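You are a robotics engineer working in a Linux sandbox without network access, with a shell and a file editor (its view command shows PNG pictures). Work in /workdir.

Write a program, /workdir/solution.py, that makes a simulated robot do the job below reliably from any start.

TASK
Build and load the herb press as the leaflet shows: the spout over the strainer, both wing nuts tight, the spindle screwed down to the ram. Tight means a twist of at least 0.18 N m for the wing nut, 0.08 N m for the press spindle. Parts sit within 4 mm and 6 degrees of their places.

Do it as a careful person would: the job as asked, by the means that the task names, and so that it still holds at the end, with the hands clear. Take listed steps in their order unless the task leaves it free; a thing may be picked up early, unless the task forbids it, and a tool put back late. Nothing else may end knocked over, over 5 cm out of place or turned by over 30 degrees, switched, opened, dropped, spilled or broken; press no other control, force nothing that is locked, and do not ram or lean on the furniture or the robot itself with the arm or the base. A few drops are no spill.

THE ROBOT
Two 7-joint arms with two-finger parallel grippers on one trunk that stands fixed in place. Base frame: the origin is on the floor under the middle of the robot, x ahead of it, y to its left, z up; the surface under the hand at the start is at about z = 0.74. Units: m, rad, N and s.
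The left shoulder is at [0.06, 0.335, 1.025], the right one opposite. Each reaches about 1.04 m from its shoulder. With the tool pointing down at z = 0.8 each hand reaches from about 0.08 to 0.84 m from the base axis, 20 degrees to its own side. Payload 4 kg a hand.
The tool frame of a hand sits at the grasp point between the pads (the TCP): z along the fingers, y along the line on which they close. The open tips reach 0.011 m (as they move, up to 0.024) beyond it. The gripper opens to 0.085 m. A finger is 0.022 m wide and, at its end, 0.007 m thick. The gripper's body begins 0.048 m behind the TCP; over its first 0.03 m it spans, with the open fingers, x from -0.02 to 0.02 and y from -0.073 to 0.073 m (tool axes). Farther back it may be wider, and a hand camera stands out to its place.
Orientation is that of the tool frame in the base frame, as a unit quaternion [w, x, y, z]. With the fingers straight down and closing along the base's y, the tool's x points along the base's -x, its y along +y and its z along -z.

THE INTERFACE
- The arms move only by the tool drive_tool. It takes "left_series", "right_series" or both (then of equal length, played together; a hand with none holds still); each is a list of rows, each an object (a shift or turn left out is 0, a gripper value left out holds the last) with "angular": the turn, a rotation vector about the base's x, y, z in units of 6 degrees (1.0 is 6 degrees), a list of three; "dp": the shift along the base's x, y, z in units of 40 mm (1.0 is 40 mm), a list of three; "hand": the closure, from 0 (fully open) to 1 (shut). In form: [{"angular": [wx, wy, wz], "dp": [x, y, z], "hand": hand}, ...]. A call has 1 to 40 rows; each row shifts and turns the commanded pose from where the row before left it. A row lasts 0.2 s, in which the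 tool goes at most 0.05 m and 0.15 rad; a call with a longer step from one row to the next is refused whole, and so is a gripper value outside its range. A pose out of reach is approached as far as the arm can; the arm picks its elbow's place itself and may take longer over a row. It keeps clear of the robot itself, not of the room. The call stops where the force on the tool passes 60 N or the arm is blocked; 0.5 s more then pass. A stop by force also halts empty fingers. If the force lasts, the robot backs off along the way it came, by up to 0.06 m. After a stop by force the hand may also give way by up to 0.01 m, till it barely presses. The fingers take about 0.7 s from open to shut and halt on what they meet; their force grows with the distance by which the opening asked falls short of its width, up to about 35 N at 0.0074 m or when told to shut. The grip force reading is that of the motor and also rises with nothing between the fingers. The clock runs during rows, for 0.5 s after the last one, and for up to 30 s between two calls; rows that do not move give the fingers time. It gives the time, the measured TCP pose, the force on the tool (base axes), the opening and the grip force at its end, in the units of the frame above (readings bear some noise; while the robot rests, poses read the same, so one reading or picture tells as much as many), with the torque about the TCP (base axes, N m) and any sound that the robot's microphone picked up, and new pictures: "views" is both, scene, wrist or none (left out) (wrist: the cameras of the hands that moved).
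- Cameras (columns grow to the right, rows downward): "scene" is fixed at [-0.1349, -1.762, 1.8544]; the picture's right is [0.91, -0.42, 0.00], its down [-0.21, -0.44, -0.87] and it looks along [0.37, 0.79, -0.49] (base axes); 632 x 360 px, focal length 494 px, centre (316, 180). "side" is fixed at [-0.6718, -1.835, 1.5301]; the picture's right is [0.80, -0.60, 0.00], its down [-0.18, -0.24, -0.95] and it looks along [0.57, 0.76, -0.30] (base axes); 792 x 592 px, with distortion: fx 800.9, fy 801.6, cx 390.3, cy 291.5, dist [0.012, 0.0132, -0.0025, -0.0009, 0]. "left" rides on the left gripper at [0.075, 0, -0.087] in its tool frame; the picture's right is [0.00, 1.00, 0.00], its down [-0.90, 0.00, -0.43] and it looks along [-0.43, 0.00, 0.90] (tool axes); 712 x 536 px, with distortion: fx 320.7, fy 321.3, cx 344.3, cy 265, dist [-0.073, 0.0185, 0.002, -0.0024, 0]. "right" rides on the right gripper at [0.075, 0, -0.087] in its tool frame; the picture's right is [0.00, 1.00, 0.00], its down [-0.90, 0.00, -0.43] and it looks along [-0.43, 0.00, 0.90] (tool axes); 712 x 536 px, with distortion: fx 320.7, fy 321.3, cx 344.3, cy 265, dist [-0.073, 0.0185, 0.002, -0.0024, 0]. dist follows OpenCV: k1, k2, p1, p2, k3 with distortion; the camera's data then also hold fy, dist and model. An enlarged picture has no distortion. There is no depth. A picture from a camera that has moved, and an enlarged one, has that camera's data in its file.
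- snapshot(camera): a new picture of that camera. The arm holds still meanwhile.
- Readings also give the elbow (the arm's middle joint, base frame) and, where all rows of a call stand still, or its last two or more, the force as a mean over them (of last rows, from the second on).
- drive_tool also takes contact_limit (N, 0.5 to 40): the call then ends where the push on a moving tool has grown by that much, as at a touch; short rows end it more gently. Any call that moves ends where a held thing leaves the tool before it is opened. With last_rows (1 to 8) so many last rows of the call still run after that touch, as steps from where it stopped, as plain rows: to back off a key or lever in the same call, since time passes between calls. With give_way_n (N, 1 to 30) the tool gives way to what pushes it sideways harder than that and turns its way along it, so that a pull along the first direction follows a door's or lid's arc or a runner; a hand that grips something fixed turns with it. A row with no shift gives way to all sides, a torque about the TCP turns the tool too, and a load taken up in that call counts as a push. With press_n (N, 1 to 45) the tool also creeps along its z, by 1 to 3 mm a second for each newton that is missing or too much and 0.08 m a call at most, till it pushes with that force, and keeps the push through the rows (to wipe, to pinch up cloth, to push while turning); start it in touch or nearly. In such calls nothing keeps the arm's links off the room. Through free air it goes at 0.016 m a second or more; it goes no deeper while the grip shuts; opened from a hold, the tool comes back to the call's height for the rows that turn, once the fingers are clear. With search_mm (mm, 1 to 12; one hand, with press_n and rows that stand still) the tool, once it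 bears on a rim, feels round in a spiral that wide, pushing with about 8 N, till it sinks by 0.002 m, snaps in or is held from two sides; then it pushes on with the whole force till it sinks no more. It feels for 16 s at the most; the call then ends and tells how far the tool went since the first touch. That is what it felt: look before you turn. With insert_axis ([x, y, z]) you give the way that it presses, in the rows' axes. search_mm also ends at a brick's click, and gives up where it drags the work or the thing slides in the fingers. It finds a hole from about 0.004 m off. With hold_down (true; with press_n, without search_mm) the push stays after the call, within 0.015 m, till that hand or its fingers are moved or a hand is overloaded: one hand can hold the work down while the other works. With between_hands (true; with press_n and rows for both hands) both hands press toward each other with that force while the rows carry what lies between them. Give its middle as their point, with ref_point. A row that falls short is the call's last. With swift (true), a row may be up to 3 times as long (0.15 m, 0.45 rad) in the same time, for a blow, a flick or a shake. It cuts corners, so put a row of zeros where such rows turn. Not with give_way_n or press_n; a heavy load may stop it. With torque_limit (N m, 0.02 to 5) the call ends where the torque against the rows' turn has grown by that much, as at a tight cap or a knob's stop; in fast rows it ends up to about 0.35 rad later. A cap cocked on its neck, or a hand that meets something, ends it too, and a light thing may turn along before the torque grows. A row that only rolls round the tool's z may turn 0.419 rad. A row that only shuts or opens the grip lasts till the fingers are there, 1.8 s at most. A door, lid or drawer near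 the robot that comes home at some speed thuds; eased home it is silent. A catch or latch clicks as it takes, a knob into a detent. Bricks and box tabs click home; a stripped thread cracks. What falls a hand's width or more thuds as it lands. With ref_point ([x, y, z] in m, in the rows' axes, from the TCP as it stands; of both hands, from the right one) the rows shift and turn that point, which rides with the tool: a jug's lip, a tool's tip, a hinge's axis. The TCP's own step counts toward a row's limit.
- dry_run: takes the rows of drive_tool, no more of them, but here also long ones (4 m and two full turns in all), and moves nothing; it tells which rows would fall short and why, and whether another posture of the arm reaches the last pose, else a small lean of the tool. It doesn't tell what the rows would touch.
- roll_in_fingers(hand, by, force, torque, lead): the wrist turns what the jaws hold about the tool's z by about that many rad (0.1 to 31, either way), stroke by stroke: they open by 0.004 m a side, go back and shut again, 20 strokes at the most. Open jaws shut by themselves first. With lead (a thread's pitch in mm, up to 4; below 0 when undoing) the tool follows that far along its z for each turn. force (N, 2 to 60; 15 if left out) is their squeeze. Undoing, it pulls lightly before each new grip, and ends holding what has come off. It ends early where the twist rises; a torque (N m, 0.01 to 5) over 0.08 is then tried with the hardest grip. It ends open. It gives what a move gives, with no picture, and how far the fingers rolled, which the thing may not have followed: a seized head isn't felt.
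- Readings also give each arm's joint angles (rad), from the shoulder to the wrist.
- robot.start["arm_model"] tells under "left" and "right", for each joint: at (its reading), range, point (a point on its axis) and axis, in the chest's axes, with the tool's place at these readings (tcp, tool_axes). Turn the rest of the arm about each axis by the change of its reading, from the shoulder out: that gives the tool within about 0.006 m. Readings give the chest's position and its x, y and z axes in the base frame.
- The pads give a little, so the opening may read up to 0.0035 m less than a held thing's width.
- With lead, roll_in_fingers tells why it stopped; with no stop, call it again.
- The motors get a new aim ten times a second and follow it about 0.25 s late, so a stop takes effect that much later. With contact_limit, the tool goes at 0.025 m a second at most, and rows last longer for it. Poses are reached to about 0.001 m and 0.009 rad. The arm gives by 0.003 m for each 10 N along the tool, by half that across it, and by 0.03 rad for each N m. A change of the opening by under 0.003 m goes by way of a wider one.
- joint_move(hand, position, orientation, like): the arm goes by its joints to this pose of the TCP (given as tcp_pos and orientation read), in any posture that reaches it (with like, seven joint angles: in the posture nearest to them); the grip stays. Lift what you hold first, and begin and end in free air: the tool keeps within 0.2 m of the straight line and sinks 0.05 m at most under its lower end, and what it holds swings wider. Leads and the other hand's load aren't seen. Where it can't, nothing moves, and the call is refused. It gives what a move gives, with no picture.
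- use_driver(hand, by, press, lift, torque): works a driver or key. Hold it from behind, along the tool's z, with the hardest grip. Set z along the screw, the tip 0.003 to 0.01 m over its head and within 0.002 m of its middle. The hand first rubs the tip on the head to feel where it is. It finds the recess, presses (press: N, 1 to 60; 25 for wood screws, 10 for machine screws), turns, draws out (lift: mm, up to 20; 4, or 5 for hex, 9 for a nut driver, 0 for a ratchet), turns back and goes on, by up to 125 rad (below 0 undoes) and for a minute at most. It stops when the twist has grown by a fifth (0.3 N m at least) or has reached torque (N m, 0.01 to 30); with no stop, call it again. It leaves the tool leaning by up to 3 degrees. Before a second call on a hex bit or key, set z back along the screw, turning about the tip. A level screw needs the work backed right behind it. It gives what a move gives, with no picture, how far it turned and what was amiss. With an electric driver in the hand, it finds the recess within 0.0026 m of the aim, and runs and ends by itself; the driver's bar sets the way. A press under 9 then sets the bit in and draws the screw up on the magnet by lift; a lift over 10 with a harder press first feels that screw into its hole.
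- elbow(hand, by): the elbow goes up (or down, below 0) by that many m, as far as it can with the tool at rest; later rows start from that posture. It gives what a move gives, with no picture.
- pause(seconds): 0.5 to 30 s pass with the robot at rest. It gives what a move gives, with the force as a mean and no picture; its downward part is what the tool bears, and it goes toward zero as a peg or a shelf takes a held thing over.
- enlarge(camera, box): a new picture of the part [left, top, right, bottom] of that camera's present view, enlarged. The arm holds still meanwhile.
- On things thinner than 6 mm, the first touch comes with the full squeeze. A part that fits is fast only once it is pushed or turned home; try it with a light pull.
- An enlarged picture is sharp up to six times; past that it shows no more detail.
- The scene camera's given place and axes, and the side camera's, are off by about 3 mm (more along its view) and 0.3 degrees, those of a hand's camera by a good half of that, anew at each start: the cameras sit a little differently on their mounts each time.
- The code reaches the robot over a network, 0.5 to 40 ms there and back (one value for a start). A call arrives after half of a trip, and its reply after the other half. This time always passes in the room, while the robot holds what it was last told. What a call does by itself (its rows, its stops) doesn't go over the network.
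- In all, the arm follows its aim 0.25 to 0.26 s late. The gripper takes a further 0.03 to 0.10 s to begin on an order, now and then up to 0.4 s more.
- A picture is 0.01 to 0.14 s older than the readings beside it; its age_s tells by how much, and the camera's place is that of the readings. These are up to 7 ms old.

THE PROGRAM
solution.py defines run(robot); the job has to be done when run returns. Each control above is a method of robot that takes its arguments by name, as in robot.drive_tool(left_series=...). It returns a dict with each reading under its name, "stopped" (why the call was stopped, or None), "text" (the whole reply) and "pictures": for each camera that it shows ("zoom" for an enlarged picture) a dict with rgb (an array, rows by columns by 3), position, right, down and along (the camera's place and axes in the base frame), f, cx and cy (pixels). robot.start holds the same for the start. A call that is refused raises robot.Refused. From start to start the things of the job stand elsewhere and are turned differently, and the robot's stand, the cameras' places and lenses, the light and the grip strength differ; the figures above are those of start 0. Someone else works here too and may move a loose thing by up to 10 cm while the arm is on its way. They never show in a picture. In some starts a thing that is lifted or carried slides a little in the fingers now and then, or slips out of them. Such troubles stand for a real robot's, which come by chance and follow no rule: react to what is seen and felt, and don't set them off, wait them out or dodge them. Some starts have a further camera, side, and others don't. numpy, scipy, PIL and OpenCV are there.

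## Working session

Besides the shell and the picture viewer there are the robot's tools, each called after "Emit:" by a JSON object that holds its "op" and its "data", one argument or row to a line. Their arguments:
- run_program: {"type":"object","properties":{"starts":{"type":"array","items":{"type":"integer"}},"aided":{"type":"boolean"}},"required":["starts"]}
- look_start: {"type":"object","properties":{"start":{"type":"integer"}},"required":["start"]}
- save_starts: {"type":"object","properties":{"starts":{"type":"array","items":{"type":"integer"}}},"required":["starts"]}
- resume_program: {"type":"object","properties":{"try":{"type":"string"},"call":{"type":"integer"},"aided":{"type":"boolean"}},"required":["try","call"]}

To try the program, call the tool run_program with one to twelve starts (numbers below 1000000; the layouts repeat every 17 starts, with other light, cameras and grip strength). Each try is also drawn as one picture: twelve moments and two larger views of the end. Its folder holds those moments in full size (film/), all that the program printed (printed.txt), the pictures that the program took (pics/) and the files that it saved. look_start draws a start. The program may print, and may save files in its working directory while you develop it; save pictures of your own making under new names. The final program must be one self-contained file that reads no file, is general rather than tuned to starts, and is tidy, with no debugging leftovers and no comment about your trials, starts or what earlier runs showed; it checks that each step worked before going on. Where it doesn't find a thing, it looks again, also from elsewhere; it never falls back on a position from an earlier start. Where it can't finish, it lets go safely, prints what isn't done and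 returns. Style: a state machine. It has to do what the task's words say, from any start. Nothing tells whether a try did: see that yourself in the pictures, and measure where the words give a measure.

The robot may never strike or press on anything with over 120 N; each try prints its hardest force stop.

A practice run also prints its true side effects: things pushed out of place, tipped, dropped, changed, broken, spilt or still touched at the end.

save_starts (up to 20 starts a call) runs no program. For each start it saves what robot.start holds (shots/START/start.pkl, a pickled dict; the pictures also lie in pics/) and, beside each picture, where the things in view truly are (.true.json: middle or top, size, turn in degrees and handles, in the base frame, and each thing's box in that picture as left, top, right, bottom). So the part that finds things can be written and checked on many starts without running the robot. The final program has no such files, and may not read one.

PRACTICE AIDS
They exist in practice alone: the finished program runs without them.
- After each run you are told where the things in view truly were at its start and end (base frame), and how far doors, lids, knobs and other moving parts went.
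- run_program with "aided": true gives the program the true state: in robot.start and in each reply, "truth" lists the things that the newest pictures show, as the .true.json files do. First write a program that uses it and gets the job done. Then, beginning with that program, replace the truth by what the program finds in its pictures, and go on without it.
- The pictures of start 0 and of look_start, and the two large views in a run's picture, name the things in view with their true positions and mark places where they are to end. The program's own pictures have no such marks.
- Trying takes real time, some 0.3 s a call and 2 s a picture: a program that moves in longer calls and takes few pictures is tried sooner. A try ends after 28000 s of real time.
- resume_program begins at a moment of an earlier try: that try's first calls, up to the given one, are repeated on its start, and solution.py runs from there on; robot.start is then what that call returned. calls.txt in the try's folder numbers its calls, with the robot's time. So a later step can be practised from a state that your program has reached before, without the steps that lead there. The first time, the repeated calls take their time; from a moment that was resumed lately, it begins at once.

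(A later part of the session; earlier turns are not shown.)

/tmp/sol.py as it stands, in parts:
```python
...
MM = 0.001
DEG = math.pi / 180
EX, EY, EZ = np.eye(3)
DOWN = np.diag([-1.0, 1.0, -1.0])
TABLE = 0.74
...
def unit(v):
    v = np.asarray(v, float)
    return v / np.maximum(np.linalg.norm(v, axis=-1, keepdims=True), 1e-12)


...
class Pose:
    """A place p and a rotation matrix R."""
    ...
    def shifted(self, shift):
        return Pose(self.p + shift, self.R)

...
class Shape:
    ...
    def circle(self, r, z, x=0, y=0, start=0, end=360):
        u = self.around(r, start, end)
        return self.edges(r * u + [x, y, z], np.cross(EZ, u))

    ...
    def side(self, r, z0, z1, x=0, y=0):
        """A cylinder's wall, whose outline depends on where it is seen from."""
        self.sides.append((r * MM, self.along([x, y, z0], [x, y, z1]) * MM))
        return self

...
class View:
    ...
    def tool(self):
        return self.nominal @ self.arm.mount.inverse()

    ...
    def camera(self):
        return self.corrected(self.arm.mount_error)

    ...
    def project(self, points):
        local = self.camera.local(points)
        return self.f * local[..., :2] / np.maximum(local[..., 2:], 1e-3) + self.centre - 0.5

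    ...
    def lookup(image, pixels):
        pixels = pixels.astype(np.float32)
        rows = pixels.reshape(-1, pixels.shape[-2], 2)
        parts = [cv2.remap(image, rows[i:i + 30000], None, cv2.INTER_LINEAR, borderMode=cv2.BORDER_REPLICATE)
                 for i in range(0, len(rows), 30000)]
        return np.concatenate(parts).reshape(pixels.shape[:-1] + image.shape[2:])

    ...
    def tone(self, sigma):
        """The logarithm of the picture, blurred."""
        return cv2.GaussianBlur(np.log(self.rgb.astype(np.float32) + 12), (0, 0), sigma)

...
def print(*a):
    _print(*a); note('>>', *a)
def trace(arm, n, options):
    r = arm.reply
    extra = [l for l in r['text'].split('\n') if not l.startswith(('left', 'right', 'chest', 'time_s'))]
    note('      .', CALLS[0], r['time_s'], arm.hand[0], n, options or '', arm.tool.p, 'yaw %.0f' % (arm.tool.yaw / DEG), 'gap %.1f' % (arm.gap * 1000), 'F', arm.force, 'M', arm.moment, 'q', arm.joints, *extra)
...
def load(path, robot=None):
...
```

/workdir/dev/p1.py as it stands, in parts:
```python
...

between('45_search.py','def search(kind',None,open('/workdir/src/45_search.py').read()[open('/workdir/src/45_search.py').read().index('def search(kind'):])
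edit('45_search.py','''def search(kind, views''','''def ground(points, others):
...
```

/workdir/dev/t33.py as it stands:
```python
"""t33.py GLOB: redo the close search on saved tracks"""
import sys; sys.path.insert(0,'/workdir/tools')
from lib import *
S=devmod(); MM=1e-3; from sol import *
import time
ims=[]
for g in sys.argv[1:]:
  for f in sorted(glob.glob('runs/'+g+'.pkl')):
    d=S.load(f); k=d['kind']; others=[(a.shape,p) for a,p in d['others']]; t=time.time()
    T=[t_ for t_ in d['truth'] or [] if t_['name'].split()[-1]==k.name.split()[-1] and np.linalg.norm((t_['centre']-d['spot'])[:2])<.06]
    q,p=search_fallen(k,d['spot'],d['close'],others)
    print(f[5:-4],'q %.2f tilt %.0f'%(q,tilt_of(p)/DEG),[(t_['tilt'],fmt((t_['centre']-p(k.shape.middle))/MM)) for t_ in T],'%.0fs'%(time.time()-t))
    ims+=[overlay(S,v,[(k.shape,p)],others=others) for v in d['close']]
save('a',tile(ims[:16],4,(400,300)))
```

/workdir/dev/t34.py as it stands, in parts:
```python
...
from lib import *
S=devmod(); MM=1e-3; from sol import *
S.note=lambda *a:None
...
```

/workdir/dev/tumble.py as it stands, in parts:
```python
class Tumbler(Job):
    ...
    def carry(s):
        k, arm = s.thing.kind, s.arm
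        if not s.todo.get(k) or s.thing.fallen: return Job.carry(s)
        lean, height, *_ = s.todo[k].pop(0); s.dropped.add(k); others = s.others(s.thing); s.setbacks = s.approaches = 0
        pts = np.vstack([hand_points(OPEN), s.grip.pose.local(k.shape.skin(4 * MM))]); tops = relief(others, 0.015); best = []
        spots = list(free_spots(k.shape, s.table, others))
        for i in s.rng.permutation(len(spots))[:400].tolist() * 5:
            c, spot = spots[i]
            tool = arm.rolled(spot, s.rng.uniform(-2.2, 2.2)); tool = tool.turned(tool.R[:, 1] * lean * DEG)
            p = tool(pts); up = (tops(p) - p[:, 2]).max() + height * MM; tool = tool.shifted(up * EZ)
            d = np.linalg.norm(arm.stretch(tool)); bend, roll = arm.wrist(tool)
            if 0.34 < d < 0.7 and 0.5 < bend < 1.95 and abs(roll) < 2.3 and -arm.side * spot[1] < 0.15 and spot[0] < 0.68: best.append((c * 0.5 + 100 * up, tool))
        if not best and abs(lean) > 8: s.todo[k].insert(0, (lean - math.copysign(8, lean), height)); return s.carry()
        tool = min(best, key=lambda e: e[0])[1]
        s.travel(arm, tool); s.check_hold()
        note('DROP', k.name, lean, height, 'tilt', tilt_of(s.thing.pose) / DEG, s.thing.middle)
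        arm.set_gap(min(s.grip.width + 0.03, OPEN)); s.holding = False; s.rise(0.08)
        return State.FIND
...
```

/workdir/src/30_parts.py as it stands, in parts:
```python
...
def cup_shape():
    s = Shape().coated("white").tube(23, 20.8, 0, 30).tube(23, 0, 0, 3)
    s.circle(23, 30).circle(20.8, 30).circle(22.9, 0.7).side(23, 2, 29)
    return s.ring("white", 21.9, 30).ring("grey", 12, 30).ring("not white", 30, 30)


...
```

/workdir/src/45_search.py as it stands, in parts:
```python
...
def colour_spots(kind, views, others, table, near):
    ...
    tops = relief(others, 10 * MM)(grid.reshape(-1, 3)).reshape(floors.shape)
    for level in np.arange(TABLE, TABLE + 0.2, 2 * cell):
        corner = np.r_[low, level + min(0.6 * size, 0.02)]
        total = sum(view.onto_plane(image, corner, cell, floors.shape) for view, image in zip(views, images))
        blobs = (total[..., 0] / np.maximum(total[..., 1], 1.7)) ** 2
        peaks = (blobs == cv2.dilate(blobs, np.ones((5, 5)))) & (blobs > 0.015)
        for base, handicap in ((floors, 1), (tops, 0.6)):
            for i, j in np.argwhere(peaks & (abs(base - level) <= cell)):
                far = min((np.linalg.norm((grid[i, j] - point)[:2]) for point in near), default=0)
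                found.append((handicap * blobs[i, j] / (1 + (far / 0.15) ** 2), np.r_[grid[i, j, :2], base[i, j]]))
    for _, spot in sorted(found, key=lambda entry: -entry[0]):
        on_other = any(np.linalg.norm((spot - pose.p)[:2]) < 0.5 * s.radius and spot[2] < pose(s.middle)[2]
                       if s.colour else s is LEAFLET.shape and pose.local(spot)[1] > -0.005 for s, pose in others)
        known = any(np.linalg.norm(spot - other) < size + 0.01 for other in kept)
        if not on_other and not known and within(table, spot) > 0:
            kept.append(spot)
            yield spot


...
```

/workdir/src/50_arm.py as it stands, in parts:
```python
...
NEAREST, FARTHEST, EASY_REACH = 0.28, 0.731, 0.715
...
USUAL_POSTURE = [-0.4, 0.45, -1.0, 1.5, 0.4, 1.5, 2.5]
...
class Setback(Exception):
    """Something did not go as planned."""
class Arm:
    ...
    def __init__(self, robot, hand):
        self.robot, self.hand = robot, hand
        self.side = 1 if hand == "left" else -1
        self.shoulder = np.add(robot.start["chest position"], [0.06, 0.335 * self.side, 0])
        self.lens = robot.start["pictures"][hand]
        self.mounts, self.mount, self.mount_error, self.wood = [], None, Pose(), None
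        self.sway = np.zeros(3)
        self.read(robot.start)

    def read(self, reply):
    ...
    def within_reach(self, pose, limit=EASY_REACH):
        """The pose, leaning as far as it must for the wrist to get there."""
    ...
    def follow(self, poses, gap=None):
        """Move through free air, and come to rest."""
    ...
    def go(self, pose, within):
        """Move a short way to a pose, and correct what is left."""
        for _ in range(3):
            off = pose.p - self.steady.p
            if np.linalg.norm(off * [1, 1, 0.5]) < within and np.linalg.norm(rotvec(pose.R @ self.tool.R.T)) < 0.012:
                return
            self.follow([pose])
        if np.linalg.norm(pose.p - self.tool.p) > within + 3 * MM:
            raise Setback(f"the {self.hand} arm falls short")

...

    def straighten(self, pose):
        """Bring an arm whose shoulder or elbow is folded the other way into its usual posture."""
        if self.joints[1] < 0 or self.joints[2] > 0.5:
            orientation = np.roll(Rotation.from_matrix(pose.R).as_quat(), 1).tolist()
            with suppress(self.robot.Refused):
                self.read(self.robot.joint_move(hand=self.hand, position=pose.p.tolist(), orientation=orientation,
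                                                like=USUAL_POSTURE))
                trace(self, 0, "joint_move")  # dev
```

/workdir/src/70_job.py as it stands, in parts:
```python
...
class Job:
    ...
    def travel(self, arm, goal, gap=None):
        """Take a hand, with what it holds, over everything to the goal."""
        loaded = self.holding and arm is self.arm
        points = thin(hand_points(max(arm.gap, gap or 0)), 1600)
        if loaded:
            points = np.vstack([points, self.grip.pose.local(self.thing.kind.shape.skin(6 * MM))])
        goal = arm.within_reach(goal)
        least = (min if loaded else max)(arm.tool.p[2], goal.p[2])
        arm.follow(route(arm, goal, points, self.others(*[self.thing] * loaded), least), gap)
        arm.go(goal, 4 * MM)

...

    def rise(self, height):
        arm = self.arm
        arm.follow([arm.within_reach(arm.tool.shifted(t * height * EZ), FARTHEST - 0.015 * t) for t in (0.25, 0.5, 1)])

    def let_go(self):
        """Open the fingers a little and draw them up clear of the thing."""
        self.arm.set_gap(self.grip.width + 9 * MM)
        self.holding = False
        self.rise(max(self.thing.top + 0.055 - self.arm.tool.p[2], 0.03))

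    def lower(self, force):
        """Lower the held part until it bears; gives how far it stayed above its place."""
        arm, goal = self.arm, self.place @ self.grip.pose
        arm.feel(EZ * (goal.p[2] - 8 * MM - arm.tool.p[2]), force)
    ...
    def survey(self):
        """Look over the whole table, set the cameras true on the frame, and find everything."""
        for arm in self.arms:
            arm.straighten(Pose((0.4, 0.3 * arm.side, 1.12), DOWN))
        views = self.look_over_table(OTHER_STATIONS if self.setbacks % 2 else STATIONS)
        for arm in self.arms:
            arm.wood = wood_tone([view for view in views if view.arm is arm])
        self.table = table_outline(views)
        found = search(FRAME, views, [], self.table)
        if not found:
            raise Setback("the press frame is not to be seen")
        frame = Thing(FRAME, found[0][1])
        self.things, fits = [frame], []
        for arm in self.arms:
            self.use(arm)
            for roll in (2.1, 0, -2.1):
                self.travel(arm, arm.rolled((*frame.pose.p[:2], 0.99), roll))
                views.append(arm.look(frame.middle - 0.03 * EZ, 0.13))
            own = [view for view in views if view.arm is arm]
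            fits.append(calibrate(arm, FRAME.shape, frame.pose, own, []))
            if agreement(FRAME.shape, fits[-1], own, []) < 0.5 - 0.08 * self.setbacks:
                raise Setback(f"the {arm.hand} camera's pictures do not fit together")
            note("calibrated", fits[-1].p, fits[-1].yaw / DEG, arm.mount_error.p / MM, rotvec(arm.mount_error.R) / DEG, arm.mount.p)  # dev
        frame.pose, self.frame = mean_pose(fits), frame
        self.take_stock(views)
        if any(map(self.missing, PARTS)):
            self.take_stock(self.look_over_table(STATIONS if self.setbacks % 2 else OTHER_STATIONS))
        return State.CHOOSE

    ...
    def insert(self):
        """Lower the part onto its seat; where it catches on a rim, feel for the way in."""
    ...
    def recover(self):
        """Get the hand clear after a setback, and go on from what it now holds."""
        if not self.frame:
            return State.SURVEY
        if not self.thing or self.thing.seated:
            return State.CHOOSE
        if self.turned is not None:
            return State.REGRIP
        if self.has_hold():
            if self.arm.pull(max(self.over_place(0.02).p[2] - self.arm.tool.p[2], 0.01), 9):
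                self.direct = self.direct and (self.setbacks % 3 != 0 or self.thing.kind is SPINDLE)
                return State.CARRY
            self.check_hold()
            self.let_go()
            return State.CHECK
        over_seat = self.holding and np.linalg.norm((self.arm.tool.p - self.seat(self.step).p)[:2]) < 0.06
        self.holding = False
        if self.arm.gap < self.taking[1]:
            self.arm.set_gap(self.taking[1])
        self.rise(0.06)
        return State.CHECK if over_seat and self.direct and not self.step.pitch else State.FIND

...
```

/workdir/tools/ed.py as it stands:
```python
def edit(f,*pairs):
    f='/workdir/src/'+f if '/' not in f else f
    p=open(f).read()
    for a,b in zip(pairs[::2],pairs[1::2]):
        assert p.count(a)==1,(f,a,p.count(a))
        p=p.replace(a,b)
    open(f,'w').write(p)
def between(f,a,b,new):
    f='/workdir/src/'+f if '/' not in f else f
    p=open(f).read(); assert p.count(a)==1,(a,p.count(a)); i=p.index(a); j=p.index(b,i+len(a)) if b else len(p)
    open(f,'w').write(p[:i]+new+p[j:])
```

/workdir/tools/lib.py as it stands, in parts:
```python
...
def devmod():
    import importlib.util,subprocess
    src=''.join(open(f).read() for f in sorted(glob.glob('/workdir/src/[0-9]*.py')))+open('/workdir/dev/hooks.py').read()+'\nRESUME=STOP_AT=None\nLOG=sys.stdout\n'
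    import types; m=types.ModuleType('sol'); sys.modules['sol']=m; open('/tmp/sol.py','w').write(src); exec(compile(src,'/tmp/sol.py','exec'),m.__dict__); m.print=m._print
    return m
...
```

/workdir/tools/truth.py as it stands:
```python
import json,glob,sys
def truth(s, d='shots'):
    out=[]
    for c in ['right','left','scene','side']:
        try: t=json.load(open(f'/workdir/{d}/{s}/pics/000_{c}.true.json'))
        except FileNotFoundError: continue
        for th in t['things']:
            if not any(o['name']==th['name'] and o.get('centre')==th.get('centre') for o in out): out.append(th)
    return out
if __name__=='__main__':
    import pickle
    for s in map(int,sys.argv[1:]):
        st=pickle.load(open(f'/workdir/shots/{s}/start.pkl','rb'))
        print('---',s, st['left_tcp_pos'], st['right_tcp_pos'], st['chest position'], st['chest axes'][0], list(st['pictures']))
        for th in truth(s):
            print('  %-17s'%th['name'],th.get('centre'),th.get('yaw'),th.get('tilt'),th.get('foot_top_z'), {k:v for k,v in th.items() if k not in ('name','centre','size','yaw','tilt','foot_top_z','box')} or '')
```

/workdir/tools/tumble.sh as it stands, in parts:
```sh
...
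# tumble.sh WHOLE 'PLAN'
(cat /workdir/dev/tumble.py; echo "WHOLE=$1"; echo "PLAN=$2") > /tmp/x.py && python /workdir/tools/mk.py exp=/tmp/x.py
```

```bash
cd /workdir; grep -n -B12 -A16 "grasp: the right arm falls short" runs/032_start6/log.txt | cut -c1-260; python dev/t33.py '032_start2/v*_track_cup'
```

```text
405-poor strainer 0.04 1
406-found again strainer 0.345 [0.4847 0.1206 0.7334] [1.43 1.98 1.84]
407-sight oil cup 0.557 [3.84 0.57 10.13] 0.189 0.544
408-   resting [-0.12 0.17 0.84] 7.23  poorer 0.204 0.543
409-   at [0.4470 -0.0106 0.7408] yaw 0.4 tilt 7.23 views 1 0.555
410-      true [0.87 1.09 -0.72] yaw 179 tilt 0 foot 0.74 
411-plan right cost 19.2 grip 8.65 0.046 direct True open 0.06 yaw -150 lean 43.4
412-## GRASP oil cup call 294 real 1715 cpu 729
413-      . 295 1.38e+03 r 13  [0.4419 -0.0067 0.8485] yaw 170 gap 60.6 F [-0.80 0.00 0.90] M [0.01 0.02 0.03] q [1.90 1.51 1.74 1.95 1.88 -1.01 3.03]
414-      . 296 1.38e+03 r 7  [0.4416 -0.0066 0.8483] yaw 170 gap 60.6 F [0.50 0.90 1.50] M [-0.02 0.00 0.00] q [1.90 1.51 1.74 1.95 1.88 -1.01 3.03]
415-      . 297 1.38e+03 r 7  [0.4416 -0.0066 0.8483] yaw 170 gap 60.6 F [0.00 0.60 0.30] M [0.04 -0.01 -0.01] q [1.90 1.51 1.74 1.95 1.88 -1.01 3.03]
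416-      . 298 1.38e+03 r 7  [0.4416 -0.0066 0.8483] yaw 170 gap 60.6 F [0.00 -0.30 0.10] M [0.01 -0.01 0.00] q [1.90 1.51 1.74 1.95 1.88 -1.01 3.03]
417:>> grasp: the right arm falls short
418-## RECOVER oil cup call 298 real 1719 cpu 730
419-      . 299 1.38e+03 r 5  [0.4403 -0.0069 0.9083] yaw 170 gap 60.6 F [-0.10 -0.10 0.00] M [0.01 0.02 0.01] q [1.90 1.41 1.84 1.91 2.00 -1.07 3.03]
420-## FIND oil cup call 299 real 1719 cpu 730
421-      . 300 1.38e+03 r 36  [0.4407 -0.0080 0.9855] yaw 170 gap 85.3 F [-0.10 0.20 0.30] M [-0.02 0.01 0.00] q [1.88 1.33 2.00 1.82 2.10 -1.22 3.06]
422-      . 301 1.38e+03 r 21  [0.4406 -0.0079 0.9852] yaw 170 gap 85.3 F [-1.00 -1.00 0.50] M [-0.04 0.03 0.04] q [1.88 1.33 2.00 1.82 2.10 -1.22 3.06]
423-      . 302 1.38e+03 r 21  [0.4406 -0.0079 0.9852] yaw 170 gap 85.3 F [0.40 -0.20 0.00] M [-0.01 0.01 0.00] q [1.88 1.33 2.00 1.82 2.10 -1.22 3.06]
424-      . 303 1.38e+03 r 21  [0.4406 -0.0079 0.9852] yaw 170 gap 85.3 F [-0.40 0.00 -0.60] M [0.01 -0.02 0.00] q [1.88 1.33 2.00 1.82 2.10 -1.22 3.06]
425->> find: the right arm falls short
426-## RECOVER  call 303 real 1723 cpu 730
427-## CHOOSE  call 303 real 1723 cpu 730
428-## FIND  call 303 real 1723 cpu 730
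429-      . 304 1.39e+03 r 43  [0.4406 -0.0079 0.9852] yaw 170 gap 85.3 F [0.70 -0.80 -1.20] M [-0.01 -0.05 -0.02] q [1.88 1.33 2.00 1.82 2.10 -1.22 3.06]
430-      . 305 1.39e+03 r 43  [0.4406 -0.0079 0.9852] yaw 170 gap 85.3 F [0.20 0.10 -0.40] M [0.01 0.00 0.02] q [1.88 1.33 2.00 1.82 2.10 -1.22 3.06]
431-      . 306 1.39e+03 r 14  [0.4406 -0.0079 0.9852] yaw 170 gap 85.3 F [-0.70 0.70 -0.30] M [-0.02 -0.04 -0.01] q [1.88 1.33 2.00 1.82 2.10 -1.22 3.06]
432-      . 307 1.39e+03 r 14  [0.4406 -0.0079 0.9852] yaw 170 gap 85.3 F [0.40 0.30 0.30] M [0.01 0.02 0.02] q [1.88 1.33 2.00 1.82 2.10 -1.22 3.06]
433-      . 308 1.39e+03 r 14  [0.4406 -0.0079 0.9852] yaw 170 gap 85.3 F [0.40 0.10 -0.10] M [-0.01 0.00 -0.03] q [1.88 1.33 2.00 1.82 2.10 -1.22 3.06]
   fallen 0.47/26@171 0.50/35@173 0.46/52@173 0.37/64@0 0.47/34@173 0.47/34@173 0.47/33@173 0.46/33@173 0.45/33@173 0.47/33@173
032_start2/v294_track_cup q 0.28 tilt 0 [(180, '[0.24 0.20 3.31]')] 9s
```

View /workdir/view/a.png

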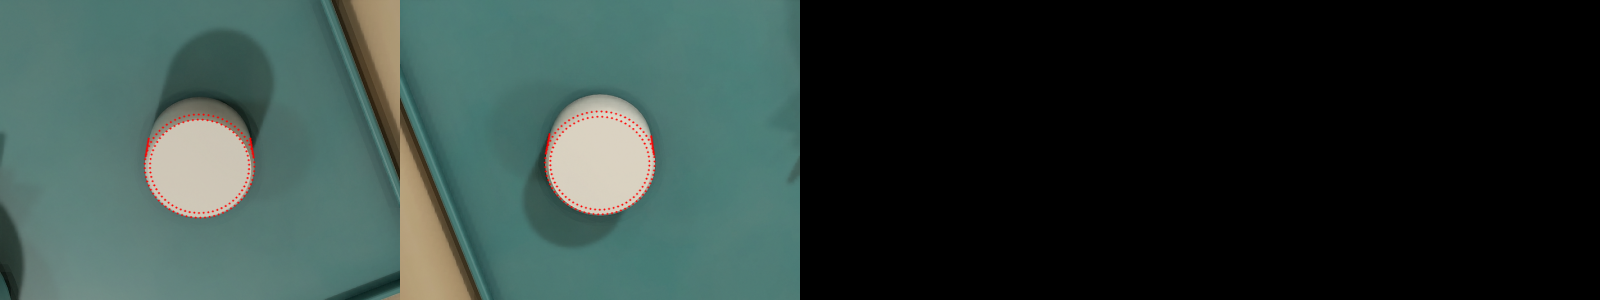

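```bash
cd /workdir; cat > tools/rz.py <<'E'
"""rz.py PKL rmin rmax zmin zmax: circles of a part lying exactly upside down"""
import sys; sys.path.insert(0,'/workdir/tools')
from lib import *
S=devmod(); from sol import *
d=S.load(sorted(glob.glob('runs/'+sys.argv[1]))[0]); k=d['kind']; views=d['close']
t=[t for t in d['truth'] if t['name'].split()[-1]==k.name.split()[-1]][0]; print(t)
r0,r1,z0,z1=map(float,sys.argv[2:6])
p=Pose(np.array(t['centre'])-DOWN@k.shape.middle,DOWN)
a=np.arange(0,360,3)*DEG; u=np.c_[np.cos(a),np.sin(a),0*a]
def score(p,r,z):
    tot=[]
    for v in views:
        pts=p((r*u+[0,0,z])*MM); t=np.cross(EZ,u)@p.R.T; ac=unit(np.cross(pts-v.camera.p,t))
        A=v.lookup(v.tone(0.7),v.project(pts+.3*MM*ac)[None])[0];B=v.lookup(v.tone(0.7),v.project(pts-.3*MM*ac)[None])[0]
        c=np.linalg.norm(A-B,axis=1); tot.append((c**2/(c**2+.1**2)))
    return np.concatenate(tot).mean()
rs=np.arange(r0,r1,.2); zs=np.arange(z0,z1,.5)
M=np.array([[score(p,r,z) for r in rs] for z in zs],np.float32)
pk=np.argwhere((M==cv2.dilate(M,np.ones((7,5))))&(M>.25)); pk=sorted(pk,key=lambda ij:-M[tuple(ij)])
print([('%.1f %.1f %.2f'%(rs[j],zs[i],M[i,j])) for i,j in pk[:8]])
E
python tools/rz.py '032_start2/v*_track_cup.pkl' 17 25 -3 33
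cat runs/030*/log.txt runs/024*/log.txt | grep -E "^      \. " | grep -oE "q \[[^]]*\]" | tr -d 'q[]' | awk '{n++; if($2<0)a++; if($3>0.5)b++; if($6<0)c++; if($3>m)m=$3; if($6<l||n==1)l=$6} END{print n,a+0,b+0,c+0,m,l}'; grep -c "falls short" runs/030*/log.txt runs/024*/log.txt runs/02[5-9]*/log.txt | grep -v ":0"
```

```text
{'name': 'oil cup', 'centre': [0.568, 0.332, 0.76], 'size': [0.046, 0.046, 0.03], 'yaw': -29.0, 'tilt': 180, 'foot_top_z': [0.745, 0.775]}
['21.8 -0.5 0.81', '23.2 3.5 0.77', '23.0 29.5 0.53', '24.8 -2.0 0.26']
3035 0 475 1 1.64 -0.24
```

```bash
cd /workdir; for f in runs/030*/log.txt runs/024*/log.txt runs/018*/log.txt; do grep -E "^      \. " $f | awk -v f=$f '{match($0,/q \[[^]]*\]/); s=substr($0,RSTART+3,RLENGTH-4); split(s,q," "); n++; if(q[3]>0.5||q[6]<0.3){b++; if(b==1||b%150==0) l=l "\n   " $2 " " $4 " " s}} END{print f,n,b+0,l}'; done; sed -n 1,200p runs/032_start6/log.txt | grep -E "^      \. " | awk '$4=="r"' | tail -3 | cut -c1-200;  grep -E "^      \. " runs/032_start6/log.txt | awk '$4=="r" && $2>262 && $2<296' | sed -E 's/F \[.*q/q/' | cut -c1-150
```

```text
runs/030_start27/log.txt 348 1 
   367 r 0.56 0.66 0.69 2.09 1.20 -0.24 -1.60
runs/030_start28/log.txt 269 55 
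   209 r 0.87 0.87 1.07 1.18 -0.74 1.48 -1.37
runs/030_start30/log.txt 254 21 
   259 r 1.13 0.89 1.04 1.11 -0.72 1.50 -1.44
runs/030_start31/log.txt 340 73 
   240 r 0.93 0.96 1.02 0.92 -0.77 1.57 -1.67
runs/030_start32/log.txt 329 65 
   279 r 0.74 0.83 1.03 1.23 -0.69 1.44 -1.36
runs/030_start33/log.txt 339 71 
   293 l 1.22 0.96 1.54 1.49 -0.96 1.58 -0.07
runs/024_start24/log.txt 228 29 
   175 r -0.33 0.54 -0.24 2.35 0.51 0.08 -0.12
runs/024_start25/log.txt 303 63 
   220 l 0.69 0.96 0.94 0.86 -0.72 1.58 -0.38
runs/024_start26/log.txt 322 53 
   224 r 0.67 0.97 0.86 0.79 -0.68 1.58 -1.78
runs/024_start29/log.txt 303 49 
   229 r 1.13 0.89 1.17 1.20 -0.80 1.51 -1.37
runs/018_start19/log.txt 313 73 
   249 r 1.20 0.89 1.04 1.10 -0.74 1.50 -1.44
runs/018_start20/log.txt 326 69 
   270 r 0.95 0.93 1.13 1.08 -0.81 1.54 -1.46
      . 137 593 r 30  [0.6156 -0.0205 1.0401] yaw -62 gap 85.1 F [0.3000 -0.8000 0.8000] M [-0.01 -0.01 0.01] q [0.75 0.97 1.15 0.53 2.23 -1.88 -1.32]
      . 139 627 r 31  [0.6236 -0.0165 1.0401] yaw 136 gap 85.1 F [0.20 -0.60 -0.40] M [-0.03 0.02 0.06] q [0.68 0.93 0.79 0.51 2.52 -1.80 2.04]
      . 141 634 r 30  [0.5588 0.0554 1.0404] yaw -52 gap 85.1 F [0.90 -0.50 -0.40] M [0.00 -0.01 -0.04] q [0.91 0.97 1.17 0.55 2.21 -1.90 -1.29]
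      . 264 1.26e+03 r 25  [0.4931 0.0565 0.8433] yaw -136 gap 33.3 q [1.28 1.17 1.37 1.30 2.01 -1.50 -2.41]
      . 267 1.27e+03 r 7  [0.4965 0.0587 0.7957] yaw -136 gap 33.3 q [1.27 1.24 1.32 1.32 1.96 -1.42 -2.39]
      . 269 1.27e+03 r 3  [0.4942 0.0591 0.7961] yaw -136 gap 33.3 q [1.28 1.23 1.32 1.33 1.96 -1.42 -2.39]
      . 270 1.27e+03 r 9 {'contact_limit': 4} [0.4928 0.0600 0.7646] yaw -136 gap 33.3 q [1.28 1.28 1.30 1.34 1.92 -1.39 -2.39]
      . 271 1.27e+03 r 1  [0.4930 0.0598 0.7654] yaw -136 gap 18.3 q [1.28 1.28 1.30 1.34 1.92 -1.39 -2.39]
      . 272 1.28e+03 r 48  [0.6529 0.1333 0.8458] yaw 156 gap 18.3 q [1.54 1.47 1.31 1.34 2.64 -0.39 1.49]
      . 273 1.28e+03 r 48  [0.6739 0.1423 0.8401] yaw 175 gap 18.3 q [1.54 1.61 1.41 1.27 2.65 -0.39 1.98]
      . 274 1.28e+03 r 1  [0.6739 0.1423 0.8401] yaw 175 gap 49.4 q [1.54 1.61 1.41 1.27 2.65 -0.39 1.98]
      . 275 1.29e+03 r 5  [0.6750 0.1410 0.9200] yaw 175 gap 49.4 q [1.54 1.47 1.44 1.30 2.62 -0.42 2.14]
      . 276 1.29e+03 r 46  [0.4299 -0.4791 1.0612] yaw -79 gap 49.4 q [0.59 0.76 1.89 1.66 2.35 -1.69 -0.12]
      . 277 1.3e+03 r 46  [0.4098 -0.5307 1.0602] yaw -101 gap 49.4 q [0.38 0.82 1.87 1.58 2.35 -1.78 -0.35]
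      . 291 1.37e+03 r 44  [0.4413 -0.0067 0.9273] yaw 150 gap 60.6 q [1.85 1.43 1.80 1.64 2.33 -1.23 2.47]
      . 292 1.37e+03 r 44  [0.4405 -0.0054 0.8476] yaw 150 gap 60.6 q [1.85 1.55 1.71 1.68 2.22 -1.16 2.42]
      . 295 1.38e+03 r 13  [0.4419 -0.0067 0.8485] yaw 170 gap 60.6 q [1.90 1.51 1.74 1.95 1.88 -1.01 3.03]
```

```bash
cd /workdir; python - <<'E'
import sys; sys.path.insert(0,'tools')
from ed import *
edit('src/30_parts.py','.circle(22.9, 0.7).side(23, 2, 29)','.circle(21.6, 0).circle(22.95, 1.8).side(23, 3, 29)')
between('src/50_arm.py','    def straighten(self, pose):',None,'''    def rise(self, height):
        self.follow([self.within_reach(self.tool.shifted(t * height * EZ), FARTHEST - 0.015 * t) for t in (0.25, 0.5, 1)])

    def straighten(self):
        """Lift the hand, and bring the arm by its joints into its usual posture."""
        self.fell_short = False
        if self.tool.p[2] < 1.02:
            self.rise(1.06 - self.tool.p[2])
        with suppress(self.robot.Refused):
            self.read(self.robot.joint_move(hand=self.hand, position=[0.4, 0.3 * self.side, 1.12],
                                            orientation=[0, 0, 1, 0], like=USUAL_POSTURE))
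            trace(self, 0, "joint_move")  # dev
''')
edit('src/50_arm.py','''            raise Setback(f"the {self.hand} arm falls short")''','''            self.fell_short = True
            raise Setback(f"the {self.hand} arm falls short")''','        self.sway = np.zeros(3)\n','        self.sway, self.fell_short = np.zeros(3), False\n')
between('src/70_job.py','    def rise(self, height):','    def let_go(','')
edit('src/70_job.py','self.rise(max(self.thing.top','self.arm.rise(max(self.thing.top','        self.rise(0.06)','        self.arm.rise(0.06)',
'''            arm.straighten(Pose((0.4, 0.3 * arm.side, 1.12), DOWN))''','''            if arm.joints[1] < 0 or arm.joints[2] > 0.5:
                arm.straighten()''',
'''        loaded = self.holding and arm is self.arm
''','''        loaded = self.holding and arm is self.arm
        if arm.fell_short or arm.joints[5] < 0 and not loaded:
            arm.straighten()
''')
edit('src/45_search.py','''                far = min((np.linalg.norm((grid[i, j] - point)[:2]) for point in near), default=0)
                found.append((handicap * blobs[i, j] / (1 + (far / 0.15) ** 2), np.r_[grid[i, j, :2], base[i, j]]))''',
'''                far = min((np.linalg.norm((grid[i, j] - point)[:2]) for point in near), default=0)
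                like_frame = shape.colour == "green" and base[i, j] > TABLE + 8 * MM
                merit = handicap * blobs[i, j] / (1 + (far / 0.15) ** 2) / (1 + 4 * like_frame)
                found.append((merit, np.r_[grid[i, j, :2], base[i, j]]))''')
edit('dev/tumble.py','s.rise(0.08)','arm.rise(0.08)')
E
grep -n "rise(" src/*; sed -i 's/^S=devmod(); MM=1e-3; from sol import \*/S=devmod(); MM=1e-3; from sol import */' dev/t33.py; python dev/t33.py '032_start2/v*_track_cup' '027*/v*track_cup'; cat dev/t34.py; python dev/t34.py '032_start6/v*track_beam' | cut -c1-200
```

```text
src/50_arm.py:190:    def rise(self, height):
src/50_arm.py:197:            self.rise(1.06 - self.tool.p[2])
src/70_job.py:242:        self.arm.rise(max(self.thing.top + 0.055 - self.arm.tool.p[2], 0.03))
src/70_job.py:569:        self.arm.rise(0.06)
   fallen 0.41/105@0 0.47/158@180 0.46/156@180 0.42/103@0 0.45/159@180 0.45/156@180 0.46/157@180 0.47/158@180 0.46/158@180 0.46/156@180
032_start2/v294_track_cup q 0.45 tilt 180 [(180, '[0.22 0.06 0.34]')] 14s
   fallen 0.13/-2@162 0.14/3@153 0.15/1@161 0.13/-2@153 0.11/-5@160 0.31/116@90 0.23/67@89 0.32/117@90 0.23/72@90 0.31/116@90
027_start2/v050_track_cup q 0.32 tilt 90 [(90, '[0.46 -0.56 0.29]')] 14s
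"""t34.py GLOB: rank of the true place among the hints"""
import sys; sys.path.insert(0,'/workdir/tools')
from lib import *
S=devmod(); MM=1e-3; from sol import *
S.note=lambda *a:None
for g in sys.argv[1:]:
  seen=set()
  for f in sorted(glob.glob('runs/'+g+'.pkl')):
    d=S.load(f); k=d['kind']; others=[(a.shape,p) for a,p in d['others']]
    key=tuple(d['wide'][0].nominal.p.round(5))
    if key in seen: continue
    seen.add(key)
    for v in d['wide']:
        if v.f<330: v.unblocked[450:]=0
    st=[p(k.shape.middle) for q,p in search(k,d['wide'],others,d['table'])]
    sp=list(islice(colour_spots(k,d['wide'],others,d['table'],d.get('near',[v.tool.p for v in d['wide']] if len(d['wide'])<8 else [])),6))
    print(f[5:-4],len(d['wide']),'standing',*[(p[:2]*100).round() for p in st],'spots',*[(p*100-[0,0,74]).round() for p in sp])
032_start6/v096_track_beam 4 standing spots [ 44. -41.   0.] [ 42. -30.   0.] [ 68. -53.   0.] [ 64. -15.   1.] [65. -6.  1.] [ 73. -59.   0.]
032_start6/v126_track_beam 4 standing spots [48.  7.  0.] [ 64. -13.   1.] [64. -6.  1.] [55. -9.  1.] [55.  3.  1.] [ 66. -52.   0.]
032_start6/v164_track_beam 8 standing spots [45.  8.  0.] [ 73. -53.   0.] [ 54. -12.   1.] [66.  1.  1.] [ 63. -13.   1.] [55.  3.  1.]
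032_start6/v206_track_beam 2 standing [39.  4.] spots [42.  8.  0.] [36. -0.  0.] [56.  3.  1.] [56. -8.  1.] [65.  4.  1.] [60.  4. 19.]
```

```bash
cd /workdir; ls; wc -l src/*; ls runs | tail -5; cat tools/mk.py
```

```text
data
dev
pics
runs
shots
solution.py
src
start0
tools
view
   109 src/10_geom.py
   218 src/20_shapes.py
   194 src/30_parts.py
   207 src/40_view.py
   331 src/45_search.py
   201 src/50_arm.py
   268 src/60_plan.py
   588 src/70_job.py
  2116 total
030_start33
031_start2
031_start6
032_start2
032_start6
"""mk.py [final] [resume=path] [stop=expr] [exp=file]"""
import sys,glob,re
a=dict(x.split('=',1) if '=' in x else (x,1) for x in sys.argv[1:])
src=''.join(open(f).read() for f in sorted(glob.glob('/workdir/src/[0-9]*.py')))
if 'final' in a: src=''.join(l for l in src.splitlines(True) if not l.rstrip().endswith('# dev'))
else:
    res=sorted(glob.glob('/workdir/runs/'+a['resume']))[-1] if 'resume' in a else None
    if res: print(res)
    src+=open('/workdir/dev/hooks.py').read()+f"\nRESUME={res!r}\nSTOP_AT={'lambda job,state: '+a['stop'] if 'stop' in a else None}\n"
    if 'exp' in a: src+=open(a['exp']).read()
open('/workdir/solution.py','w').write(src); compile(src,'s','exec'); print(len(src.splitlines()),'lines')
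```

```bash
cd /workdir; cat src/10_geom.py src/20_shapes.py
```

```text
import math
from contextlib import suppress
from dataclasses import dataclass, field
from enum import Enum, auto
from functools import cached_property, lru_cache
from itertools import chain, islice, product

import cv2
import numpy as np
from scipy.spatial.transform import Rotation

MM = 0.001
DEG = math.pi / 180
EX, EY, EZ = np.eye(3)
DOWN = np.diag([-1.0, 1.0, -1.0])
TABLE = 0.74


# ---------------------------------------------------------------- geometry

def unit(v):
    v = np.asarray(v, float)
    return v / np.maximum(np.linalg.norm(v, axis=-1, keepdims=True), 1e-12)


def thin(rows, most):
    return rows[::max(1, math.ceil(len(rows) / most))]


def rot(vector):
    return Rotation.from_rotvec(vector).as_matrix()


def rotvec(matrix):
    return Rotation.from_matrix(matrix).as_rotvec()


def wrap(angle):
    return (angle + math.pi) % (2 * math.pi) - math.pi


def angle_between(a, b):
    return math.acos(np.clip(unit(a) @ unit(b), -1, 1))


def swing(a, b):
    """The shortest rotation that takes direction a to direction b."""
    axis = np.cross(a, b)
    if np.linalg.norm(axis) < 1e-9:
        axis = np.cross(a, EX if abs(a[0]) < 0.9 else EY)
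    return rot(unit(axis) * angle_between(a, b))


class Pose:
    """A place p and a rotation matrix R."""

    def __init__(self, p=(0, 0, 0), R=None):
        self.p = np.array(p, float)
        self.R = np.eye(3) if R is None else np.array(R, float)

    def __matmul__(self, other):
        return Pose(self.p + self.R @ other.p, self.R @ other.R)

    def __call__(self, points):
        return np.asarray(points) @ self.R.T + self.p

    def local(self, points):
        return (np.asarray(points) - self.p) @ self.R

    def inverse(self):
        return Pose(-self.p @ self.R, self.R.T)

    def shifted(self, shift):
        return Pose(self.p + shift, self.R)

    def turned(self, vector, about=None):
        about = self.p if about is None else about
        turn = rot(vector)
        return Pose(about + turn @ (self.p - about), turn @ self.R)

    @property
    def axis(self):
        return self.R[:, 2]

    @property
    def yaw(self):
        """The heading of the y axis, counted from the base's y."""
        return math.atan2(-self.R[0, 1], self.R[1, 1])


def flat(p, yaw=0.0):
    return Pose(p, rot(EZ * yaw))


def tilt_of(pose):
    return math.acos(min(max(pose.axis[2], -1), 1))


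def lean_of(tool):
    return math.pi - tilt_of(tool)


def upright(pose):
    return Pose(pose.p, swing(pose.axis, EZ) @ pose.R)


def mean_pose(poses):
    turns = Rotation.from_matrix([pose.R for pose in poses])
    return Pose(np.mean([pose.p for pose in poses], axis=0), turns.mean().as_matrix())


# ---------------------------------------------------------------- shapes

class Shape:
    """Solids, sharp edges and coloured patches of a thing. They are given in mm and kept in m."""

    def __init__(self, step=2.0):
        self.step = step
        self.tubes, self.boxes, self.sides, self.shoulders = [], [], [], []
        self.edge_points, self.edge_tangents = np.zeros((0, 3)), np.zeros((0, 3))
        self.patches, self.colour, self.coloured_from = {}, None, 0

    def tube(self, outer, inner, z0, z1, x=0, y=0):
        self.tubes.append(np.array([outer, inner, z0, z1, x, y]) * MM)
        return self

    def box(self, x0, x1, y0, y1, z0, z1):
        self.boxes.append(np.array([[x0, y0, z0], [x1, y1, z1]]) * MM)
        return self

    def edges(self, points, tangents):
        self.edge_points = np.vstack([self.edge_points, points * MM])
        self.edge_tangents = np.vstack([self.edge_tangents, unit(tangents)])
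        return self

    def around(self, r, start=0, end=360):
        count = max(6, int(max(24, 2 * math.pi * r / self.step) * (end - start) / 360))
        a = (start + (np.arange(count) + 0.5) / count * (end - start)) * DEG
        return np.c_[np.cos(a), np.sin(a), 0 * a]

    def along(self, p, q):
        p, q = np.array(p, float), np.array(q, float)
        count = max(3, int(np.linalg.norm(q - p) / self.step))
        return p + (np.arange(count)[:, None] + 0.5) / count * (q - p)

    def circle(self, r, z, x=0, y=0, start=0, end=360):
        u = self.around(r, start, end)
        return self.edges(r * u + [x, y, z], np.cross(EZ, u))

    def wave(self, r, z, depth, lobes):
        """A circle whose radius swells and shrinks."""
        u = self.around(r)
        a = lobes * np.arctan2(u[:, 1:2], u[:, :1])
        return self.edges((r + depth * np.cos(a)) * u + z * EZ, r * np.cross(EZ, u) - lobes * depth * np.sin(a) * u)

    def line(self, *corners):
        for p, q in zip(corners, corners[1:]):
            points = self.along(p, q)
            self.edges(points, np.tile(np.subtract(q, p), (len(points), 1)))
        return self

    def side(self, r, z0, z1, x=0, y=0):
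        """A cylinder's wall, whose outline depends on where it is seen from."""
        self.sides.append((r * MM, self.along([x, y, z0], [x, y, z1]) * MM))
        return self

    def shoulder(self, r, z, rounding):
        """A rounded upper rim, which shows an edge on its far side only."""
        outward = self.around(r)
        self.shoulders.append((outward, ((r - rounding) * outward + (z - rounding) * EZ) * MM, rounding * MM))
        return self

    def patch(self, colour, points):
        self.patches[colour] = np.vstack([self.patches.get(colour, points[:0]), points * MM])
        return self

    def ring(self, colour, r, z, x=0, y=0):
        return self.patch(colour, r * self.around(r / 2) + [x, y, z])

    def stripe(self, colour, p, q):
        return self.patch(colour, self.along(p, q)[::2])

    def border(self, colour, x, y, z):
        corners = [(-x, -y, z), (x, -y, z), (x, y, z), (-x, y, z), (-x, -y, z)]
        return self.patch(colour, np.vstack([self.along(p, q)[::4] for p, q in zip(corners, corners[1:])]))

    def coated(self, colour, z=0):
        """The colour of the solids from this height up."""
        self.colour, self.coloured_from = colour, z * MM
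        return self

    @cached_property
    def coat(self):
        points = self.skin(self.radius / 8)
        return points[points[:, 2] >= self.coloured_from]

    def patches_at(self, pose):
        """The coloured patches of the shape at this pose. Where it has fallen over, its coat stands in for them."""
        if tilt_of(pose) < 25 * DEG:
            return {colour: pose(thin(points, 36)) for colour, points in self.patches.items()}
        points, outward = pose(self.skin(self.radius / 8)), self.around(1)
        return {self.colour: pose(thin(self.coat, 120)),
                "not " + self.colour: points[(points @ outward.T).argmax(0)] + 8 * MM * outward}

    def resting(self, turn):
        """The pose in which the shape, turned like this, lies on the origin."""
        return Pose(-turn @ self.middle * [1, 1, 0] - EZ * (self.skin(3 * MM) @ turn[2]).min(), turn)

    def distance(self, points, stretch=1, filled=False):
        """Signed distance of points, in the shape's own frame, from its solids.

        Heights count stretch times. With filled, all that lies under a solid counts as solid too.
        """
        x, y, z = np.moveaxis(points, -1, 0)
        best = np.full(x.shape, np.inf)
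        for outer, inner, z0, z1, cx, cy in self.tubes:
            r = np.hypot(x - cx, y - cy)
            a = np.maximum(r - outer, inner - r) if inner else r - outer
            b = stretch * np.maximum(z0 - filled - z, z - z1)
            best = np.minimum(best, np.where((a > 0) & (b > 0), np.hypot(a, b), np.maximum(a, b)))
        for low, high in self.boxes:
            a, b = np.maximum(low[0] - x, x - high[0]), np.maximum(low[1] - y, y - high[1])
            c = stretch * np.maximum(low[2] - filled - z, z - high[2])
            outside = np.sqrt(np.maximum(a, 0) ** 2 + np.maximum(b, 0) ** 2 + np.maximum(c, 0) ** 2)
            best = np.minimum(best, np.where(outside > 0, outside, np.maximum(a, np.maximum(b, c))))
        return best

    def blocks(self, points, eye, grow):
        """Which of the lines from the points to the eye pass through the solids, made wider by grow."""
        ways = (eye - points + 1e-9)[:, None]
        starts = points[:, None] + 1 * MM * unit(ways)
        hit = np.zeros(len(points), bool)
        if self.boxes:
            low, high = np.moveaxis(self.boxes, 1, 0) + np.outer([-1, 1], [grow, grow, -0.5 * MM])[:, None]
            a, b = (low - starts) / ways, (high - starts) / ways
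            hit |= (np.maximum(np.minimum(a, b).max(2), 0) < np.minimum(np.maximum(a, b).min(2), 0.9)).any(1)
        if self.tubes:
            outer, inner, z0, z1, x, y = np.transpose(self.tubes)
            a, b = ((z - starts[..., 2]) / ways[..., 2] for z in (z0 + 0.5 * MM, z1 - 0.5 * MM))
            first, last = np.maximum(np.minimum(a, b), 0), np.minimum(np.maximum(a, b), 0.9)
            x, y, u, v = starts[..., 0] - x, starts[..., 1] - y, ways[..., 0], ways[..., 1]
            nearest = np.clip(-(x * u + y * v) / (u * u + v * v), first, last)
            r_first, r_near, r_last = (np.hypot(x + t * u, y + t * v) for t in (first, nearest, last))
            hit |= ((first < last) & (r_near < outer + grow) & (np.maximum(r_first, r_last) > inner - grow)).any(1)
        return hit

    def outline(self, eye):
        """Points and tangents of all the edges, as seen from a point in the shape's frame."""
        points, tangents = [self.edge_points], [self.edge_tangents]
        for r, middles in self.sides:
            to_eye = (eye - middles[0]) * [1, 1, 0]
            cos = r / max(np.linalg.norm(to_eye), 1e-9)
            if cos < 0.6:
                u = unit(to_eye)
                for sign in (1, -1):
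                    points.append(middles + r * (cos * u + sign * math.sqrt(1 - cos ** 2) * np.cross(EZ, u)))
                    tangents.append(np.tile(EZ, (len(middles), 1)))
        for outward, middles, rounding in self.shoulders:
            normals = unit(np.cross(np.cross(EZ, outward), eye - middles))
            points.append((middles + rounding * normals)[normals[:, 2] > 0.1])
            tangents.append(np.cross(EZ, outward)[normals[:, 2] > 0.1])
        return np.vstack(points), np.vstack(tangents)

    @cached_property
    def bounds(self):
        corners = [[[x - r, y - r, z0], [x + r, y + r, z1]] for r, _, z0, z1, x, y in self.tubes]
        corners = np.vstack(corners + self.boxes)
        return np.array([corners.min(0), corners.max(0)])

    @cached_property
    def middle(self):
        return self.bounds.mean(0)

    @cached_property
    def radius(self):
        return np.linalg.norm(self.bounds[1] - self.middle)

    @lru_cache(64)
    def skin(self, step):
        """Points all over the solids' surfaces."""
        def span(a, b):
            return np.linspace(a, b, max(2, math.ceil((b - a) / step) + 1))
        points = []
        for outer, inner, z0, z1, x, y in self.tubes:
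            for r in span(inner, outer):
                a = span(0, 2 * math.pi * max(r, 2 * step))[:-1] / max(r, 2 * step)
                for z in span(z0, z1) if r == outer else (z0, z1):
                    points.append(np.c_[x + r * np.cos(a), y + r * np.sin(a), z + 0 * a])
        for low, high in self.boxes:
            grid = np.stack(np.meshgrid(*map(span, low, high)), -1).reshape(-1, 3)
            points.append(grid[((grid == low) | (grid == high)).any(1)])
        return np.vstack(points)


def fingertip(gap):
    """How far the fingertips reach beyond the TCP at this opening: the fingers swing on links."""
    return math.sqrt(0.05715 ** 2 - (gap / 2 - 0.0058) ** 2) - 0.0328


@lru_cache(64)
def gripper_shape(gap):
    tip, half = fingertip(gap) / MM, gap / 2 / MM
    s = Shape().box(-20, 20, -28, 28, -100, -46).tube(40, 0, -300, -97)
    s.box(-57, -27, -19, 19, -121, -75).box(62, 103, -16, 16, -118, -80).box(30, 82, -46, 46, -162, -138)
    for sign in (1, -1):
        for x, y0, y1, z0, z1 in (
                (11, half, half + 7, tip - 38, tip),
                (11, half + 7, half + 13.5, tip - 38, tip - 5.5),
                (16, half + 1, half + 22, tip - 52, tip - 35),
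                (12, half + 18, half + 33, tip - 58, tip - 42),
                (19, half / 2 + 2, half / 2 + 24, tip - 70, tip - 50),
                (8, 40, 63 + half * 0.28, -95, tip - 58 - (42.5 - half) * 0.25)):
            s.box(-x, x, *sorted((sign * y0, sign * y1)), z0, z1)
    return s


def finger_outline(gap):
    """The fingers' edges as the hand's camera sees them."""
    tip, half = fingertip(gap) / MM, gap / 2 / MM
    s = Shape(1)
    for sign in (1, -1):
        inner, outer = sign * half, sign * (half + 7)
        s.line((-10.5, inner, tip - 5), (-10.5, inner, tip - 15)).line((-6, inner, tip), (6, inner, tip))
        s.line((10.3, inner + sign, tip - 1.7), (10.3, outer - sign, tip - 1.7))
        s.line((11, outer, tip - 4), (11, outer, tip - 9))
        s.line((11, inner + 2 * sign, tip - 5), (11, inner + 2 * sign, tip - 25))
    return s
```

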